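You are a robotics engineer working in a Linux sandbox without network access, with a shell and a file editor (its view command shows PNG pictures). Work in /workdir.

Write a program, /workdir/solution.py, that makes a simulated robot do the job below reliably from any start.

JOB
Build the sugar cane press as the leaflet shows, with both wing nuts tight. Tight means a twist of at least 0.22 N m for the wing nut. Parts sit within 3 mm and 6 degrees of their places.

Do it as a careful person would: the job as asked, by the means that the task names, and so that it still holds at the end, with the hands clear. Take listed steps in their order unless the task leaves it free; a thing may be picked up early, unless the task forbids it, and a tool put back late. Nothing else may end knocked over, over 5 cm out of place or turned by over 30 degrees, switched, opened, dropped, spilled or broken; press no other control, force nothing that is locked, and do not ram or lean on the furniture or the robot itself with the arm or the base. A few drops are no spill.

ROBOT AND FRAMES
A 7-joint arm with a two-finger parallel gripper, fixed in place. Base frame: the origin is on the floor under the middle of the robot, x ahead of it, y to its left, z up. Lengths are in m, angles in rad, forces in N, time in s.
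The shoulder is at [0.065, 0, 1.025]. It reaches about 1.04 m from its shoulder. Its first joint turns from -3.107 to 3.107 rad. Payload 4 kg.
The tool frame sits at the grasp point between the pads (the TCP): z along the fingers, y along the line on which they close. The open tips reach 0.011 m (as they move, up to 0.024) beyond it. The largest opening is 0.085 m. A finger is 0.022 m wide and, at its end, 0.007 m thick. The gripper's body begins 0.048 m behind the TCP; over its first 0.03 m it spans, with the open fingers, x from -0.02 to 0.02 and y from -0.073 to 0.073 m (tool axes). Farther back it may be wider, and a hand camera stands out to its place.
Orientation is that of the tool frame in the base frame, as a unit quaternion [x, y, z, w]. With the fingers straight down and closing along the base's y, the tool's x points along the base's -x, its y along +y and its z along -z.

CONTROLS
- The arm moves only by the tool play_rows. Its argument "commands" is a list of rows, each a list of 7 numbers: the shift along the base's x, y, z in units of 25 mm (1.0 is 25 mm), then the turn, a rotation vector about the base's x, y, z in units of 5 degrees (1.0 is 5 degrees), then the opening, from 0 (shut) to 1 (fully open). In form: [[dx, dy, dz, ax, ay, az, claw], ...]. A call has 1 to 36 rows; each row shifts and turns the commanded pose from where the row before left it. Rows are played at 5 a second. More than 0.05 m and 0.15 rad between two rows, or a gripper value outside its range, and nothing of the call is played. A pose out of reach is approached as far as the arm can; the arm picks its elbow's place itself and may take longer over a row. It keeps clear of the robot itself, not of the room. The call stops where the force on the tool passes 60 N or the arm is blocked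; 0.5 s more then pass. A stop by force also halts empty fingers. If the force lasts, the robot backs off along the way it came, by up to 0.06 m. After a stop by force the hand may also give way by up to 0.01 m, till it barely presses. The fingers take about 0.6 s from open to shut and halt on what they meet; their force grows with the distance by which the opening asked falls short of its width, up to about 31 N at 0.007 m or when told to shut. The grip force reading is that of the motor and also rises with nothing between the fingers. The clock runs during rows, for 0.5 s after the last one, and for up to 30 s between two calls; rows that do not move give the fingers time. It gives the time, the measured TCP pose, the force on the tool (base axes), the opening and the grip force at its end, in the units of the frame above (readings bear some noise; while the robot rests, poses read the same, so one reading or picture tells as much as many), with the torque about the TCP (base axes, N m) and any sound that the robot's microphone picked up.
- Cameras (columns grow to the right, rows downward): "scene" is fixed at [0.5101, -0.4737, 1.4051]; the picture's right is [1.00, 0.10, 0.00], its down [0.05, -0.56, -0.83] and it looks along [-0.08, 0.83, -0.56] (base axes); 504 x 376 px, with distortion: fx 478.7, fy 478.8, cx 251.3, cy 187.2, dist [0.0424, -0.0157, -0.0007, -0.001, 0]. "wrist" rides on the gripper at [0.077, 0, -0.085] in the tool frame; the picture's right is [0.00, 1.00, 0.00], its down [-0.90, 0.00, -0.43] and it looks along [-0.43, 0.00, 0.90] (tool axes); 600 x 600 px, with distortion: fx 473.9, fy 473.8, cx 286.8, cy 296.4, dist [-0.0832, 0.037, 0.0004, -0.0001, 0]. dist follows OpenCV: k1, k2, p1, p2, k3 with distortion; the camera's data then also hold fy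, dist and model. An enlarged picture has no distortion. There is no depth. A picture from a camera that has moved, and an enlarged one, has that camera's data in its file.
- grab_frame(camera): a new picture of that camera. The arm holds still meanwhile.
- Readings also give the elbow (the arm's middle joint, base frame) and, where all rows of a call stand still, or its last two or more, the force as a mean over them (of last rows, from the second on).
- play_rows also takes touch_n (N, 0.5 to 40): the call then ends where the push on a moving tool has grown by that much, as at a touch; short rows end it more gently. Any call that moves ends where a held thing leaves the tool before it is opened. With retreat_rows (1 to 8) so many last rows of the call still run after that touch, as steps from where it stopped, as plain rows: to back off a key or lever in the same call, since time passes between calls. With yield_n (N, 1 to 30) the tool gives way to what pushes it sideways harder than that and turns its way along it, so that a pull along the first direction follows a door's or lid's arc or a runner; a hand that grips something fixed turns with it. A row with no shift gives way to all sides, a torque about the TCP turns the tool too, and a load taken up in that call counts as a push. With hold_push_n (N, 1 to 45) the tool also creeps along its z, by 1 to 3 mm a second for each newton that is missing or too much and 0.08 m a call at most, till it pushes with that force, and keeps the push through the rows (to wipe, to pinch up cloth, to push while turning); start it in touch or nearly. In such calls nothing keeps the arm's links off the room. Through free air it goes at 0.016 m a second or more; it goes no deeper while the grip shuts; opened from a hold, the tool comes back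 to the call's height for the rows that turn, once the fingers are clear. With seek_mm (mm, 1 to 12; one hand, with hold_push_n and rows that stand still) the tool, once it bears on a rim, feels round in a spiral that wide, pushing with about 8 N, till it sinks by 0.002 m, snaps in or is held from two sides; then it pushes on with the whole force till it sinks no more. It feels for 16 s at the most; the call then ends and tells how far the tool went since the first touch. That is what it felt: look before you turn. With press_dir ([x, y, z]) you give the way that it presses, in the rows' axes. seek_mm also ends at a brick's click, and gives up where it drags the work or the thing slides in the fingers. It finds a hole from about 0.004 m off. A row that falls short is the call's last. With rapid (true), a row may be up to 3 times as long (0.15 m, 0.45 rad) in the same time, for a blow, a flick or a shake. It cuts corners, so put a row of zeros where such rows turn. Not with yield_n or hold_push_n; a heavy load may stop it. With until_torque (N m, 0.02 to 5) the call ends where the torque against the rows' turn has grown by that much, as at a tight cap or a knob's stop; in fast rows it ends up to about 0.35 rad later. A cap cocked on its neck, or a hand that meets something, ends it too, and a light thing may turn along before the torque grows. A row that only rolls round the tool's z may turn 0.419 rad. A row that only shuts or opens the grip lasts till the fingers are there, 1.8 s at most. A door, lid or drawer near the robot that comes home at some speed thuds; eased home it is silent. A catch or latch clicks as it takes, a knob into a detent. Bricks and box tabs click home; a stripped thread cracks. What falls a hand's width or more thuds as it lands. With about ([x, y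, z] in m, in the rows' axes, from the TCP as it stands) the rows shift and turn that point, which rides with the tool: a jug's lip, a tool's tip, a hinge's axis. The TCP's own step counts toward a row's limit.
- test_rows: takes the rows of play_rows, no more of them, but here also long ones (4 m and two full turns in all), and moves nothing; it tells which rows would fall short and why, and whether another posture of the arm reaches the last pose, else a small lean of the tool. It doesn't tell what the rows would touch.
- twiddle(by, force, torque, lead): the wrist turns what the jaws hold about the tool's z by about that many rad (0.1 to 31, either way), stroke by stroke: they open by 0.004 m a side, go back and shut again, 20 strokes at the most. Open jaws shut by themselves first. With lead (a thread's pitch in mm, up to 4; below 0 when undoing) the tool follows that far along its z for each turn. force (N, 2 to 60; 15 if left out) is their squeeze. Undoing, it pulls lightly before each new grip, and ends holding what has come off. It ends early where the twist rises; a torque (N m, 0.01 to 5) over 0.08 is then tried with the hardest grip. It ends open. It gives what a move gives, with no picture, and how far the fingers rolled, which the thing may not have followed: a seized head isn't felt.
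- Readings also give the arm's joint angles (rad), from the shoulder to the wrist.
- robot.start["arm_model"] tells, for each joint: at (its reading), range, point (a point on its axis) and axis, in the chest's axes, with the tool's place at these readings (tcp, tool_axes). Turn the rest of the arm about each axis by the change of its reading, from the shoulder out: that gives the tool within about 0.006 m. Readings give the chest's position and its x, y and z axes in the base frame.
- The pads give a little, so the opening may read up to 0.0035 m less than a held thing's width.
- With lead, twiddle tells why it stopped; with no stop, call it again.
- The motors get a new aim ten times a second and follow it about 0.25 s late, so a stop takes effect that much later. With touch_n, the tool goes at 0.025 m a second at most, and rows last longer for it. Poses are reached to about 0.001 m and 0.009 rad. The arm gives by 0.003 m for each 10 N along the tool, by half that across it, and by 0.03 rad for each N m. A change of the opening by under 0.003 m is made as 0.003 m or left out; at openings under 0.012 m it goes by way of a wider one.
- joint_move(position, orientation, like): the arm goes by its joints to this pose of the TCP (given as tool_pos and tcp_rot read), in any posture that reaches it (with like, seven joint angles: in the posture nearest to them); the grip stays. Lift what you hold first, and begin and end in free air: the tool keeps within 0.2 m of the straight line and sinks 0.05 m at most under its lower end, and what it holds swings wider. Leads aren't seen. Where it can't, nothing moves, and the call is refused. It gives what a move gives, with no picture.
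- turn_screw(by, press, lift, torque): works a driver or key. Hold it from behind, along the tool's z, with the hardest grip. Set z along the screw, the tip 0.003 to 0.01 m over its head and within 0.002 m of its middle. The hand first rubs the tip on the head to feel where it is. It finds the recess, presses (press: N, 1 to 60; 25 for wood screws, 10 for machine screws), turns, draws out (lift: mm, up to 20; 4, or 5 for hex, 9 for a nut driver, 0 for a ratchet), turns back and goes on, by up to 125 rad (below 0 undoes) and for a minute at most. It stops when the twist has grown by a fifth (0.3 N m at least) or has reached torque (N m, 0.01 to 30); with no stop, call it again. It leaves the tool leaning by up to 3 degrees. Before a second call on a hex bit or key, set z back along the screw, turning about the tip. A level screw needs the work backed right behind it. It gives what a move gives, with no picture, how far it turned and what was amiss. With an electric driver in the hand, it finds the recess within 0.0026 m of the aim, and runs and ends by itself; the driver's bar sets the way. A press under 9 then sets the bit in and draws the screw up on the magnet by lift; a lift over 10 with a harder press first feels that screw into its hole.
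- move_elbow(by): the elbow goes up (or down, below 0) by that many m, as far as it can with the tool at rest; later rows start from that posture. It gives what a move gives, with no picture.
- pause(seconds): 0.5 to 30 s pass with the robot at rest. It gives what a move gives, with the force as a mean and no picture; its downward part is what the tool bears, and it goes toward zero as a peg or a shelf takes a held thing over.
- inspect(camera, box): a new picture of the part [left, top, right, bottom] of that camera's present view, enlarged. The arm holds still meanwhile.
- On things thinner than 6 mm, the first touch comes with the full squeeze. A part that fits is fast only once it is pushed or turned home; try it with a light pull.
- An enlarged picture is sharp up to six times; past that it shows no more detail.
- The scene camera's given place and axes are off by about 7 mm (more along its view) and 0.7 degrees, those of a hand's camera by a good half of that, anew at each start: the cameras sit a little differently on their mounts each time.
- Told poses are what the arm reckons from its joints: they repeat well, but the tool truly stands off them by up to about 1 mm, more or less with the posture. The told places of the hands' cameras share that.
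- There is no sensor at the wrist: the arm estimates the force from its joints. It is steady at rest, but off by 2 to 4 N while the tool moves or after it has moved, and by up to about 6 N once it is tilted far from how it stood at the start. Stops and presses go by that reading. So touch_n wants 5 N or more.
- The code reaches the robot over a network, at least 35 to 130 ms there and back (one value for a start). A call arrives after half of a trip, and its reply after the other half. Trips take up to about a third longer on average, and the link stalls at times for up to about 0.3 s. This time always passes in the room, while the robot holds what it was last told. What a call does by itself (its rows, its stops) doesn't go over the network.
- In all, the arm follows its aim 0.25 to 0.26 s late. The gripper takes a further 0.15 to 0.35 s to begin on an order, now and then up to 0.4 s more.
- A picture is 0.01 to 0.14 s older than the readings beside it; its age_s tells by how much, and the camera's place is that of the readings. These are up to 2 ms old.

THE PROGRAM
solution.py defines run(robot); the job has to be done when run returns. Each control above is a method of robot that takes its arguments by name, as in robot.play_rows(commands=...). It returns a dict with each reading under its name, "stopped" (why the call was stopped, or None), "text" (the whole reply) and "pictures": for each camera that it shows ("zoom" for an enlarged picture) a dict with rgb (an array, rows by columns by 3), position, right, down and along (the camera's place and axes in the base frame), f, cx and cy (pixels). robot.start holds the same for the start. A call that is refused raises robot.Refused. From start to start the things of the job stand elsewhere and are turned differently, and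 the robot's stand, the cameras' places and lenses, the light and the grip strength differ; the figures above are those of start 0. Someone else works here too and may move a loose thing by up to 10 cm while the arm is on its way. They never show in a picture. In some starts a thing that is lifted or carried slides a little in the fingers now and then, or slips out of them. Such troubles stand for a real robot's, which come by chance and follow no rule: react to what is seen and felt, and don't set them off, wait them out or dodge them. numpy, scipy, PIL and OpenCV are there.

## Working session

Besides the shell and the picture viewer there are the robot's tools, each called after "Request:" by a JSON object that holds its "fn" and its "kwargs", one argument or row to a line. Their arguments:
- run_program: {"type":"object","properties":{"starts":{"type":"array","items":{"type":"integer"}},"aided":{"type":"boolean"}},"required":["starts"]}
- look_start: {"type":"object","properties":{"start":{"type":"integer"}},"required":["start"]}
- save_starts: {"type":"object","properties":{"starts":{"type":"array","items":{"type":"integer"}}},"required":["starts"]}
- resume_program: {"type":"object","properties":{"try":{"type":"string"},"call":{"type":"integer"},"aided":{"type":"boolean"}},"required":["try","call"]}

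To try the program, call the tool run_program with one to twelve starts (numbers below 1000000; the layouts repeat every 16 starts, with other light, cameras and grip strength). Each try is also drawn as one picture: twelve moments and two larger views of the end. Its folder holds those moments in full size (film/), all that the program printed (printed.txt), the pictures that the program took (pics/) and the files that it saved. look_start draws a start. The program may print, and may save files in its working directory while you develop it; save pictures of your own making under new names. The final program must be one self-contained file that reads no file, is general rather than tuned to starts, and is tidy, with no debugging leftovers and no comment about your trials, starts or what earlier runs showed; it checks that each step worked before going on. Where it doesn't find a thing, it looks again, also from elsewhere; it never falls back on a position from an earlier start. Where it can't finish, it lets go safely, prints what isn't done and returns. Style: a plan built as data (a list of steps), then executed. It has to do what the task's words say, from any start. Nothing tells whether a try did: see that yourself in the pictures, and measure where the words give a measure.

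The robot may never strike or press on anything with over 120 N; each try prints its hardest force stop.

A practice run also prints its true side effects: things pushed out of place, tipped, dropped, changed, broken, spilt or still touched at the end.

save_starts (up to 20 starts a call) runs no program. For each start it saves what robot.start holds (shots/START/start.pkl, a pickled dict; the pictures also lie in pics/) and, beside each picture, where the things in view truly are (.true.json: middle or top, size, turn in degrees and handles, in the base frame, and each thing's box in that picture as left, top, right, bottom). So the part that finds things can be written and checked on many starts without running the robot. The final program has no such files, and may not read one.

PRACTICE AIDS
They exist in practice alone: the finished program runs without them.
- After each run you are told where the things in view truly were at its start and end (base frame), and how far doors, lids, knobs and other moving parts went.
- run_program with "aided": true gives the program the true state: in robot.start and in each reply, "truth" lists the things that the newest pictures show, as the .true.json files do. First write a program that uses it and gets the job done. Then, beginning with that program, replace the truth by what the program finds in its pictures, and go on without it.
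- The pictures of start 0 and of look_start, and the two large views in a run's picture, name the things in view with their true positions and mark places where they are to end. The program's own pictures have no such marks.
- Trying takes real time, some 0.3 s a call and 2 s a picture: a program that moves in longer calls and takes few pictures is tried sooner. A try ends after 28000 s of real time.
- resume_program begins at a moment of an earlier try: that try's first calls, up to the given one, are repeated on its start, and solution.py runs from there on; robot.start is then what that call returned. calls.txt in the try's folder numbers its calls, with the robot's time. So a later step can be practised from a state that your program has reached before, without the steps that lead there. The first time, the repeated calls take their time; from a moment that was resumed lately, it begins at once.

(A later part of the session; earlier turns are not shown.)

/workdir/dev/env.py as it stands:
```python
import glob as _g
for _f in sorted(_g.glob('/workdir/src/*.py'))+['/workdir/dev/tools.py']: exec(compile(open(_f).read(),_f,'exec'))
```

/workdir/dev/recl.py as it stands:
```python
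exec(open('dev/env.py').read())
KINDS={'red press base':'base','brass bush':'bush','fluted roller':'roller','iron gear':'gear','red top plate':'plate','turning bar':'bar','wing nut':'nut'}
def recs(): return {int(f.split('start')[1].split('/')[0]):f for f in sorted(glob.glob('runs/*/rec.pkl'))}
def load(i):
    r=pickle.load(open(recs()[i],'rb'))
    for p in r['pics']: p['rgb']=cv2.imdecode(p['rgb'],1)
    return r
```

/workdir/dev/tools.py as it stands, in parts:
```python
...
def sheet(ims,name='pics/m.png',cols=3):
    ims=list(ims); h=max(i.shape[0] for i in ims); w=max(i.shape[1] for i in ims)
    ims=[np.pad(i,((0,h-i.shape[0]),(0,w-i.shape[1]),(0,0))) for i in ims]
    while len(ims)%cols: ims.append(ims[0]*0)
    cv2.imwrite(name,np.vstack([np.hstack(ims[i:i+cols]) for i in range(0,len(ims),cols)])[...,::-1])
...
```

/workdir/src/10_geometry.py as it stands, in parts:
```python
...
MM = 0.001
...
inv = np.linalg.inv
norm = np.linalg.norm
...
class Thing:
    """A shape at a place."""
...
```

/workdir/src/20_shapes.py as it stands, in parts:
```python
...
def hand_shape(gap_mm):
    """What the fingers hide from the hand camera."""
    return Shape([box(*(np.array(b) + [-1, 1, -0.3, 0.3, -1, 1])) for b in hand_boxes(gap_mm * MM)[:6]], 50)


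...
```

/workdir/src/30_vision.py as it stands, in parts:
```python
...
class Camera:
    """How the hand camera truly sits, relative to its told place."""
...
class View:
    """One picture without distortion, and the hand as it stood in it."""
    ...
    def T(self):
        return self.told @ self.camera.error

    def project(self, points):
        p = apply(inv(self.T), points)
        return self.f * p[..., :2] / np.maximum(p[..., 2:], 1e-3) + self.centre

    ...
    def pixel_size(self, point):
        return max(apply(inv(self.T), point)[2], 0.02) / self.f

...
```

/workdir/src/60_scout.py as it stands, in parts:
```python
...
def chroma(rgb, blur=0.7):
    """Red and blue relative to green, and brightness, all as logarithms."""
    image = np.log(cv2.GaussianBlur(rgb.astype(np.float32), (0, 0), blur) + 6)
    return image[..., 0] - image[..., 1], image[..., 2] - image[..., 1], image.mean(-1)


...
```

Request:
{"fn": "run_program", "kwargs": {
  "starts": [25,26,27,28,29,30,31],
  "aided": true
}}

```text
start 25: the program ran to its end; ended at 24 s after 67 calls; force stops 0; side effects: none; picture: runs/023_start25/film.png
truly, at the start (base frame, m): red press base middle [0.329, 0.428, 0.817], turned -45.0 degrees; brass bush middle [-0.073, 0.547, 0.762], turned 110.0 degrees; brass bush middle [-0.033, 0.65, 0.762], turned 92.0 degrees; fluted roller middle [0.215, 0.5, 0.8], turned -143.0 degrees; iron gear middle [0.484, 0.142, 0.758], turned 138.0 degrees; brass bush middle [0.137, 0.781, 0.762], turned -108.0 degrees; brass bush middle [0.014, 0.747, 0.753], turned -76.0 degrees; fluted roller middle [0.034, 0.443, 0.816], turned -164.0 degrees; iron gear middle [0.468, 0.293, 0.758], turned 43.0 degrees; brass bush middle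 [0.203, 0.711, 0.762], turned -101.0 degrees; brass bush middle [0.096, 0.696, 0.762], turned -45.0 degrees; fluted roller middle [0.257, 0.686, 0.773], turned -35.0 degrees; iron gear middle [0.616, 0.118, 0.758], turned 48.0 degrees; red top plate middle [0.576, 0.293, 0.766], turned -45.0 degrees; turning bar middle [0.223, 0.322, 0.787], turned -45.0 degrees; wing nut middle [0.508, 0.048, 0.76], turned -37.0 degrees
truly, at the end (base frame, m): red press base middle [0.329, 0.428, 0.817], turned -45.0 degrees; brass bush middle [-0.073, 0.547, 0.762], turned 110.0 degrees; brass bush middle [-0.033, 0.65, 0.762], turned 92.0 degrees; fluted roller middle [0.215, 0.5, 0.8], turned -143.0 degrees; brass bush middle [0.137, 0.781, 0.762], turned -108.0 degrees; brass bush middle [0.014, 0.747, 0.753], turned -76.0 degrees; fluted roller middle [0.034, 0.443, 0.816], turned -164.0 degrees; iron gear middle [0.468, 0.293, 0.758], turned 43.0 degrees; brass bush middle [0.203, 0.711, 0.762], turned -101.0 degrees; brass bush middle [0.096, 0.696, 0.762], turned -45.0 degrees; fluted roller middle [0.257, 0.686, 0.773], turned -35.0 degrees; iron gear middle [0.616, 0.118, 0.758], turned 48.0 degrees; red top plate middle [0.576, 0.293, 0.766], turned -45.0 degrees; turning bar middle [0.223, 0.322, 0.787], turned -45.0 degrees; bar rest middle [0.226, 0.325, 0.762], turned -45.0 degrees; green work board middle [0.304, 0.403, 0.756], turned -45.0 degrees

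start 26: the program ran to its end; ended at 28 s after 67 calls; force stops 0; side effects: none; picture: runs/023_start26/film.png
truly, at the start (base frame, m): red press base middle [0.585, 0.12, 0.817], turned -90.0 degrees; brass bush middle [0.382, 0.501, 0.762], turned -80.0 degrees; brass bush middle [0.662, 0.567, 0.753], turned 51.0 degrees; fluted roller middle [0.415, 0.439, 0.816], turned 60.0 degrees; iron gear middle [0.538, -0.079, 0.758], turned 48.0 degrees; brass bush middle [0.548, 0.482, 0.762], turned 101.0 degrees; brass bush middle [0.504, 0.546, 0.762], turned 173.0 degrees; fluted roller middle [0.433, 0.366, 0.816], turned -52.0 degrees; iron gear middle [0.376, -0.043, 0.757], turned 77.0 degrees; brass bush middle [0.627, 0.453, 0.762], turned -177.0 degrees; brass bush middle [0.664, 0.382, 0.762], turned -16.0 degrees; fluted roller middle [0.694, 0.487, 0.816], turned -117.0 degrees; iron gear middle [0.563, -0.317, 0.755], turned -43.0 degrees; red top plate middle [0.665, -0.15, 0.766], turned -90.0 degrees; turning bar middle [0.435, 0.12, 0.787], turned -90.0 degrees; wing nut middle [0.563, -0.161, 0.76], turned -152.0 degrees
truly, at the end (base frame, m): red press base middle [0.585, 0.12, 0.817], turned -90.0 degrees; brass bush middle [0.382, 0.501, 0.762], turned -80.0 degrees; brass bush middle [0.662, 0.567, 0.753], turned 51.0 degrees; fluted roller middle [0.415, 0.439, 0.816], turned 60.0 degrees; iron gear middle [0.538, -0.079, 0.758], turned 48.0 degrees; brass bush middle [0.548, 0.482, 0.762], turned 101.0 degrees; brass bush middle [0.504, 0.546, 0.762], turned 173.0 degrees; fluted roller middle [0.433, 0.366, 0.816], turned -52.0 degrees; iron gear middle [0.376, -0.043, 0.757], turned 77.0 degrees;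 brass bush middle [0.627, 0.453, 0.762], turned -177.0 degrees; brass bush middle [0.664, 0.382, 0.762], turned -16.0 degrees; fluted roller middle [0.694, 0.487, 0.816], turned -117.0 degrees; iron gear middle [0.563, -0.317, 0.755], turned -43.0 degrees; red top plate middle [0.665, -0.15, 0.766], turned -90.0 degrees; turning bar middle [0.435, 0.12, 0.787], turned -90.0 degrees; wing nut middle [0.563, -0.161, 0.76], turned -152.0 degrees

start 27: the program ran to its end; ended at 23 s after 67 calls; force stops 0; side effects: none; picture: runs/023_start27/film.png
truly, at the start (base frame, m): red press base middle [0.4, 0.361, 0.817], turned -44.0 degrees; brass bush middle [0.149, 0.696, 0.762], turned -171.0 degrees; brass bush middle [0.191, 0.534, 0.762], turned 78.0 degrees; fluted roller middle [0.068, 0.413, 0.816], turned -107.0 degrees; iron gear middle [0.606, 0.14, 0.758], turned -158.0 degrees; brass bush middle [0.136, 0.439, 0.762], turned 120.0 degrees; brass bush middle [0.143, 0.625, 0.762], turned 118.0 degrees; fluted roller middle [-0.111, 0.592, 0.761], turned 46.0 degrees; iron gear middle [0.51, 0.113, 0.758], turned -24.0 degrees; brass bush middle [0.29, 0.586, 0.762], turned 51.0 degrees; brass bush middle [0.23, 0.684, 0.762], turned 77.0 degrees; fluted roller middle [0.382, 0.55, 0.773], turned -71.0 degrees; iron gear middle [0.681, 0.02, 0.754], turned 72.0 degrees; red top plate middle [0.649, 0.23, 0.766], turned -44.0 degrees; turning bar middle [0.295, 0.254, 0.787], turned -44.0 degrees; wing nut middle [0.56, -0.017, 0.76], turned 96.0 degrees
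truly, at the end (base frame, m): red press base middle [0.4, 0.361, 0.817], turned -44.0 degrees; brass bush middle [0.149, 0.696, 0.762], turned -171.0 degrees; brass bush middle [0.191, 0.534, 0.762], turned 78.0 degrees; fluted roller middle [0.068, 0.413, 0.816], turned -107.0 degrees; iron gear middle [0.606, 0.14, 0.758], turned -158.0 degrees; brass bush middle [0.136, 0.439, 0.762], turned 120.0 degrees; brass bush middle [0.143, 0.625, 0.762], turned 118.0 degrees; fluted roller middle [-0.111, 0.592, 0.761], turned 46.0 degrees; iron gear middle [0.51, 0.113, 0.758], turned -24.0 degrees; brass bush middle [0.29, 0.586, 0.762], turned 51.0 degrees; brass bush middle [0.23, 0.684, 0.762], turned 77.0 degrees; fluted roller middle [0.382, 0.55, 0.773], turned -71.0 degrees; iron gear middle [0.681, 0.02, 0.754], turned 72.0 degrees; red top plate middle [0.649, 0.23, 0.766], turned -44.0 degrees; turning bar middle [0.295, 0.254, 0.787], turned -44.0 degrees; wing nut middle [0.56, -0.017, 0.76], turned 96.0 degrees

start 28: the program ran to its end; ended at 27 s after 67 calls; force stops 0; side effects: none; picture: runs/023_start28/film.png
truly, at the start (base frame, m): red press base middle [0.35, 0.437, 0.817], turned 154.0 degrees; brass bush middle [0.052, 0.653, 0.762], turned 177.0 degrees; brass bush middle [-0.039, 0.521, 0.762], turned -46.0 degrees; fluted roller middle [0.085, 0.366, 0.804], turned 7.0 degrees; iron gear middle [0.43, 0.245, 0.758], turned 153.0 degrees; brass bush middle [0.077, 0.53, 0.762], turned 54.0 degrees; brass bush middle [-0.006, 0.488, 0.762], turned 127.0 degrees; fluted roller middle [0.144, 0.638, 0.816], turned -72.0 degrees; iron gear middle [0.509, 0.219, 0.758], turned -45.0 degrees; brass bush middle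 [0.124, 0.75, 0.762], turned -98.0 degrees; brass bush middle [0.236, 0.665, 0.762], turned -164.0 degrees; fluted roller middle [0.205, 0.587, 0.818], turned -45.0 degrees; iron gear middle [0.576, 0.09, 0.758], turned -107.0 degrees; red top plate middle [0.576, 0.293, 0.766], turned -45.0 degrees; turning bar middle [0.223, 0.322, 0.787], turned -45.0 degrees; wing nut middle [0.474, 0.31, 0.76], turned -71.0 degrees
truly, at the end (base frame, m): red press base middle [0.35, 0.437, 0.817], turned 154.0 degrees; brass bush middle [0.052, 0.653, 0.762], turned 177.0 degrees; brass bush middle [-0.039, 0.521, 0.762], turned -46.0 degrees; fluted roller middle [0.085, 0.366, 0.804], turned 7.0 degrees; brass bush middle [0.077, 0.53, 0.762], turned 54.0 degrees; brass bush middle [-0.006, 0.488, 0.762], turned 127.0 degrees; fluted roller middle [0.144, 0.638, 0.816], turned -72.0 degrees; brass bush middle [0.124, 0.75, 0.762], turned -98.0 degrees; brass bush middle [0.236, 0.665, 0.762], turned -164.0 degrees; fluted roller middle [0.205, 0.587, 0.818], turned -45.0 degrees; red top plate middle [0.576, 0.293, 0.766], turned -45.0 degrees; turning bar middle [0.223, 0.322, 0.787], turned -45.0 degrees; wing nut middle [0.362, 0.166, 0.76], turned -88.0 degrees; bar rest middle [0.226, 0.325, 0.762], turned -45.0 degrees; green work board middle [0.304, 0.403, 0.756], turned -45.0 degrees

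start 29: the program ran to its end; ended at 28 s after 67 calls; force stops 0; side effects: none; picture: runs/023_start29/film.png
truly, at the start (base frame, m): red press base middle [0.553, 0.074, 0.817], turned -4.0 degrees; brass bush middle [0.632, 0.19, 0.762], turned 61.0 degrees; brass bush middle [0.337, 0.169, 0.762], turned -108.0 degrees; fluted roller middle [0.489, 0.343, 0.816], turned 70.0 degrees; iron gear middle [0.454, -0.16, 0.758], turned -169.0 degrees; brass bush middle [0.615, 0.463, 0.753], turned 161.0 degrees; brass bush middle [0.363, 0.415, 0.762], turned -74.0 degrees; fluted roller middle [0.515, 0.281, 0.816], turned 92.0 degrees; iron gear middle [0.407, -0.365, 0.758], turned -58.0 degrees; brass bush middle [0.63, 0.384, 0.762], turned 31.0 degrees; brass bush middle [0.612, 0.247, 0.762], turned 7.0 degrees; fluted roller middle [0.56, 0.22, 0.818], turned -90.0 degrees; iron gear middle [0.404, -0.234, 0.758], turned -25.0 degrees; red top plate middle [0.615, -0.25, 0.766], turned -90.0 degrees; turning bar middle [0.385, 0.02, 0.787], turned -90.0 degrees; wing nut middle [0.678, -0.095, 0.75], turned -39.0 degrees
truly, at the end (base frame, m): red press base middle [0.553, 0.074, 0.817], turned -4.0 degrees; brass bush middle [0.632, 0.19, 0.762], turned 61.0 degrees; brass bush middle [0.337, 0.169, 0.762], turned -108.0 degrees; fluted roller middle [0.489, 0.343, 0.816], turned 70.0 degrees; iron gear middle [0.454, -0.16, 0.758], turned -169.0 degrees; brass bush middle [0.615, 0.463, 0.753], turned 161.0 degrees; brass bush middle [0.363, 0.415, 0.762], turned -74.0 degrees; fluted roller middle [0.515, 0.281, 0.816], turned 92.0 degrees; iron gear middle [0.407, -0.365, 0.758], turned -58.0 degrees; brass bush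 middle [0.63, 0.384, 0.762], turned 31.0 degrees; brass bush middle [0.612, 0.247, 0.762], turned 7.0 degrees; fluted roller middle [0.56, 0.22, 0.818], turned -90.0 degrees; iron gear middle [0.404, -0.234, 0.758], turned -25.0 degrees; red top plate middle [0.615, -0.25, 0.766], turned -90.0 degrees; turning bar middle [0.385, 0.02, 0.787], turned -90.0 degrees; wing nut middle [0.678, -0.095, 0.75], turned -39.0 degrees

start 30: the program ran to its end; ended at 27 s after 67 calls; force stops 0; side effects: none; picture: runs/023_start30/film.png
truly, at the start (base frame, m): red press base middle [0.485, -0.08, 0.817], turned -90.0 degrees; brass bush middle [0.335, 0.257, 0.762], turned 176.0 degrees; brass bush middle [0.592, 0.025, 0.762], turned 108.0 degrees; fluted roller middle [0.293, 0.108, 0.816], turned -160.0 degrees; iron gear middle [0.474, -0.297, 0.758], turned -90.0 degrees; brass bush middle [0.426, 0.4, 0.75], turned -137.0 degrees; brass bush middle [0.29, 0.201, 0.762], turned 125.0 degrees; fluted roller middle [0.423, 0.292, 0.816], turned -168.0 degrees; iron gear middle [0.432, -0.36, 0.758], turned 87.0 degrees; brass bush middle [0.556, 0.197, 0.762], turned 99.0 degrees; brass bush middle [0.51, 0.275, 0.762], turned -90.0 degrees; fluted roller middle [0.606, 0.112, 0.816], turned 136.0 degrees; iron gear middle [0.329, -0.291, 0.758], turned 7.0 degrees; red top plate middle [0.565, -0.35, 0.766], turned -90.0 degrees; turning bar middle [0.335, -0.08, 0.787], turned -90.0 degrees; wing nut middle [0.32, -0.364, 0.76], turned -50.0 degrees
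truly, at the end (base frame, m): red press base middle [0.485, -0.08, 0.817], turned -90.0 degrees; brass bush middle [0.335, 0.257, 0.762], turned 176.0 degrees; brass bush middle [0.592, 0.025, 0.762], turned 108.0 degrees; fluted roller middle [0.293, 0.108, 0.816], turned -160.0 degrees; iron gear middle [0.474, -0.297, 0.758], turned -90.0 degrees; brass bush middle [0.426, 0.4, 0.75], turned -137.0 degrees; brass bush middle [0.29, 0.201, 0.762], turned 125.0 degrees; fluted roller middle [0.423, 0.292, 0.816], turned -168.0 degrees; iron gear middle [0.432, -0.36, 0.758], turned 87.0 degrees; brass bush middle [0.556, 0.197, 0.762], turned 99.0 degrees; brass bush middle [0.51, 0.275, 0.762], turned -90.0 degrees; fluted roller middle [0.606, 0.112, 0.816], turned 136.0 degrees; iron gear middle [0.329, -0.291, 0.758], turned 7.0 degrees; red top plate middle [0.565, -0.35, 0.766], turned -90.0 degrees; turning bar middle [0.335, -0.08, 0.787], turned -90.0 degrees; wing nut middle [0.32, -0.364, 0.76], turned -50.0 degrees

start 31: the program ran to its end; ended at 24 s after 67 calls; force stops 0; side effects: none; picture: runs/023_start31/film.png
truly, at the start (base frame, m): red press base middle [0.366, 0.39, 0.817], turned -45.0 degrees; brass bush middle [0.153, 0.602, 0.762], turned -134.0 degrees; brass bush middle [0.002, 0.499, 0.762], turned -8.0 degrees; fluted roller middle [0.077, 0.529, 0.773], turned 42.0 degrees; iron gear middle [0.424, 0.499, 0.758], turned -50.0 degrees; brass bush middle [0.15, 0.301, 0.753], turned 11.0 degrees; brass bush middle [0.12, 0.716, 0.762], turned -168.0 degrees; fluted roller middle [0.052, 0.617, 0.816], turned -19.0 degrees; iron gear middle [0.504, 0.423, 0.758], turned -60.0 degrees; brass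 bush middle [0.208, 0.68, 0.762], turned 11.0 degrees; brass bush middle [0.134, 0.66, 0.762], turned -45.0 degrees; fluted roller middle [0.279, 0.64, 0.816], turned 103.0 degrees; iron gear middle [0.521, 0.13, 0.758], turned -101.0 degrees; red top plate middle [0.612, 0.254, 0.766], turned -45.0 degrees; turning bar middle [0.211, 0.458, 0.787], turned 42.0 degrees; wing nut middle [0.682, 0.082, 0.751], turned -103.0 degrees
truly, at the end (base frame, m): red press base middle [0.366, 0.39, 0.817], turned -45.0 degrees; brass bush middle [0.153, 0.602, 0.762], turned -134.0 degrees; brass bush middle [0.002, 0.499, 0.762], turned -8.0 degrees; fluted roller middle [0.077, 0.529, 0.773], turned 42.0 degrees; iron gear middle [0.424, 0.499, 0.758], turned -50.0 degrees; brass bush middle [0.15, 0.301, 0.753], turned 11.0 degrees; brass bush middle [0.12, 0.716, 0.762], turned -168.0 degrees; fluted roller middle [0.052, 0.617, 0.816], turned -19.0 degrees; iron gear middle [0.504, 0.423, 0.758], turned -60.0 degrees; brass bush middle [0.208, 0.68, 0.762], turned 11.0 degrees; brass bush middle [0.134, 0.66, 0.762], turned -45.0 degrees; fluted roller middle [0.279, 0.64, 0.816], turned 103.0 degrees; iron gear middle [0.521, 0.13, 0.758], turned -101.0 degrees; red top plate middle [0.612, 0.254, 0.766], turned -45.0 degrees; turning bar middle [0.211, 0.458, 0.787], turned 42.0 degrees; wing nut middle [0.361, 0.157, 0.76], turned 30.0 degrees
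```

```bash
cd /workdir && cat >> dev/recl.py <<'E'
def truth(r):
    out=[]
    for t in r['truth'].values():
        if t['name'] in KINDS: out.append(dict(t,kind=KINDS[t['name']],c=np.array(t['centre'])))
    return out
def views(r,cam,what='whole'): return [View(p,cam,Thing('hand',p['tool'],hand_shape(round(p['gap']/MM)))) for p in r['pics'] if p['tag'][1]==what]
def crop(r,n,cam,point,radius,size=600):
    "emulates an enlarged picture from station n"
    ps=[p for p in r['pics'] if p['tag'][0]==n]; W=View(ps[0],cam,Thing('hand',ps[0]['tool'],hand_shape(round(ps[0]['gap']/MM))))
    if point is None: return W
    half=np.clip(radius/W.pixel_size(point),50,300); mid=np.clip(W.project(point),half,600-half); s=size/2/half
    f=W.f*s; c=(W.centre-mid+half)*s; out=np.zeros((size,size,3),np.uint8)
    tiles=sorted(ps[1:],key=lambda p:-norm(View(p,cam).project(point)-300))
    for p in [ps[0]]+tiles:
        v=View(p,cam); H=np.array([[f,0,c[0]],[0,f,c[1]],[0,0,1]])@W.told[:3,:3].T@v.told[:3,:3]@inv([[v.f,0,v.centre[0]],[0,v.f,v.centre[1]],[0,0,1]])
        m=cv2.warpPerspective(np.pad(np.ones((592,592),np.uint8),4),H,(size,size),flags=cv2.INTER_NEAREST)>0
        if p is ps[0]: m[:]=True
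        out[m]=cv2.warpPerspective(v.rgb,H,(size,size),flags=cv2.INTER_CUBIC)[m]
    return View(dict(ps[0],rgb=out,f=f,cx=c[0],cy=c[1]),cam,W.hand)
E
python3 - <<'E'
exec(open('dev/recl.py').read())
ims=[]
for i in recs():
    r=load(i); cam=Camera(); W=views(r,cam)
    for t in truth(r):
        if (t['tilt'] not in (0,) and not (t['kind']=='nut' and t['c'][2]>0.757)):
            n=min(range(6),key=lambda n:norm(W[n].project(t['c'])-[300,220]))
            im=crop(r,n,cam,t['c'],0.085 if t['kind']=='roller' else 0.05,200).rgb.copy(); cv2.putText(im,f"{i} {t['tilt']} {t['c'][2]}",(3,14),0,0.5,(255,0,255),1); ims.append(im)
    for t in r['truth'].values():
        if t['name'] not in KINDS and i in(20,25,28): print(t)
sheet(ims,cols=8)
E
```

```text
(no output)
```

View /workdir/pics/m.png

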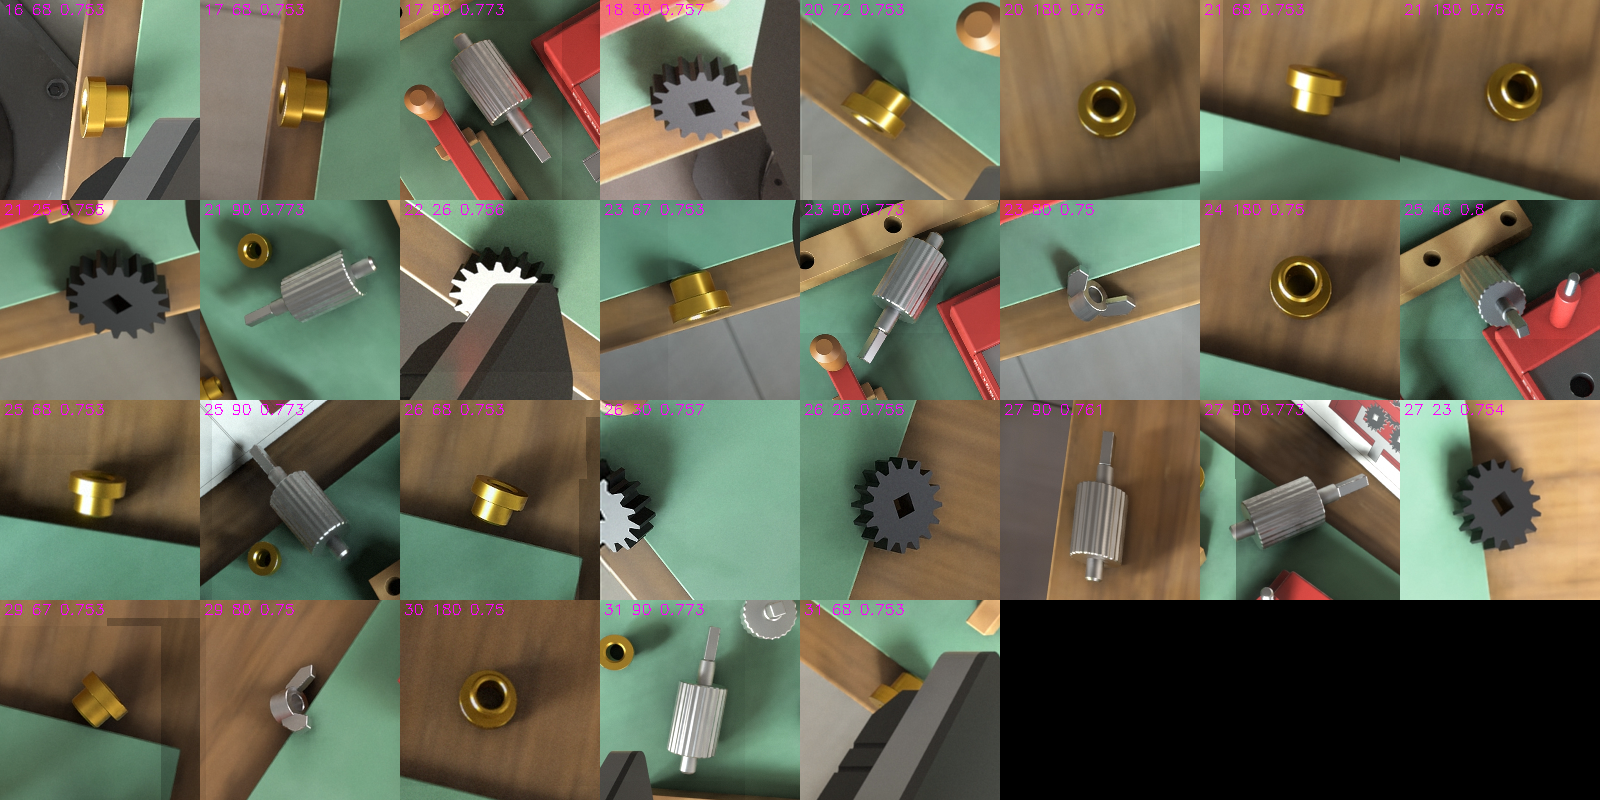

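```bash
cd /workdir && cat > dev/c1.py <<'E'
exec(open('dev/recl.py').read())
def classes(v,cast):
    u,w,l=chroma(v.rgb,1.0); u=u-cast[0]; w=w-cast[1]
    c=np.zeros(u.shape,int)
    c[np.maximum(u,w)<-0.07]=1
    c[(u>0.08)&(w<-0.12)]=2
    c[(u>0.2)&(w>-0.45*u)]=3
    c[(w<-0.55)&(-w>2.3*u+0.1)&(u>-0.2)]=4
    return c
pal=np.array([[255,255,255],[0,120,0],[110,70,30],[255,0,0],[255,255,0]],np.uint8)
if __name__=='__main__':
  ims=[];H=np.zeros((300,300))
  for i in recs():
    r=load(i); cam=Camera(); W=views(r,cam)
    U=np.array([chroma(v.rgb)[:2] for v in W]); g=U.max(1)<-0.07
    cast=np.array([np.median(U[:,0][g]),np.median(U[:,1][g])])-[-0.33,-0.19]
    print(i,np.round(cast,2),[np.round([np.median(U[k,0][g[k]]),np.median(U[k,1][g[k]])]-cast-[-0.33,-0.19],2).tolist() for k in range(6)])
    H+=np.histogram2d((U[:,1]-cast[1]).ravel(),(U[:,0]-cast[0]).ravel(),300,[[-2,1],[-1,2]])[0]
    if i in (18,22,25,29,31,26):
        k={18:2,22:3,25:0,29:4,31:1,26:5}[i]; ims+=[cv2.resize(x,(450,450),interpolation=cv2.INTER_AREA) for x in (W[k].rgb,pal[classes(W[k],cast)])]
  sheet(ims,cols=4)
E
python3 dev/c1.py
```

```text
16 [ 0.05 -0.  ] [[-0.01, -0.01], [-0.0, -0.01], [0.01, 0.01], [0.02, 0.02], [0.01, 0.01], [-0.01, -0.02]]
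17 [ 0.09 -0.01] [[-0.02, -0.02], [0.0, -0.01], [-0.0, 0.01], [0.02, 0.02], [0.0, 0.01], [-0.01, -0.02]]
18 [0.11 0.02] [[0.01, -0.02], [0.01, -0.01], [-0.01, 0.02], [-0.0, 0.02], [-0.0, 0.01], [-0.01, -0.03]]
19 [ 0.1  -0.07] [[-0.03, 0.02], [0.0, 0.01], [0.0, -0.02], [0.02, -0.0], [0.0, -0.01], [-0.04, 0.01]]
20 [0. 0.] [[-0.02, 0.01], [0.01, 0.01], [-0.0, -0.01], [0.01, 0.0], [-0.0, -0.0], [-0.02, -0.01]]
21 [ 0.03 -0.02] [[-0.02, 0.01], [0.0, 0.0], [-0.0, -0.01], [0.01, 0.0], [0.0, -0.0], [-0.01, 0.0]]
22 [ 0.04 -0.04] [[-0.03, 0.0], [0.01, 0.0], [-0.0, -0.01], [0.02, 0.01], [-0.0, -0.0], [-0.02, -0.0]]
23 [-0.    0.03] [[-0.02, -0.01], [-0.0, -0.0], [-0.0, 0.01], [0.02, 0.01], [0.0, 0.0], [-0.02, -0.02]]
24 [0.05 0.01] [[-0.03, 0.01], [-0.0, -0.0], [0.01, -0.0], [0.01, 0.01], [0.0, -0.0], [-0.02, -0.0]]
25 [-0.02  0.02] [[-0.03, -0.0], [-0.0, -0.0], [0.01, -0.0], [0.02, 0.02], [0.0, 0.0], [-0.03, -0.01]]
26 [0.   0.01] [[-0.02, 0.0], [-0.0, -0.0], [0.0, 0.0], [0.02, 0.01], [-0.0, -0.0], [-0.01, -0.0]]
27 [0.07 0.  ] [[-0.04, -0.02], [0.0, -0.0], [0.04, 0.02], [0.06, 0.08], [-0.01, 0.02], [-0.04, -0.03]]
28 [ 0.1  -0.08] [[-0.01, -0.0], [0.0, -0.0], [-0.0, 0.01], [0.02, 0.02], [0.0, -0.0], [-0.02, -0.01]]
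29 [ 0.05 -0.01] [[-0.01, 0.01], [0.01, 0.0], [-0.0, -0.01], [0.01, 0.01], [-0.0, -0.0], [-0.02, -0.01]]
30 [ 0.06 -0.02] [[-0.01, -0.03], [0.01, -0.0], [-0.01, 0.01], [0.01, 0.02], [-0.0, 0.01], [-0.0, -0.03]]
31 [ 0.05 -0.01] [[-0.02, 0.01], [0.01, 0.01], [-0.0, -0.01], [0.01, 0.01], [-0.0, -0.0], [-0.02, -0.01]]
```

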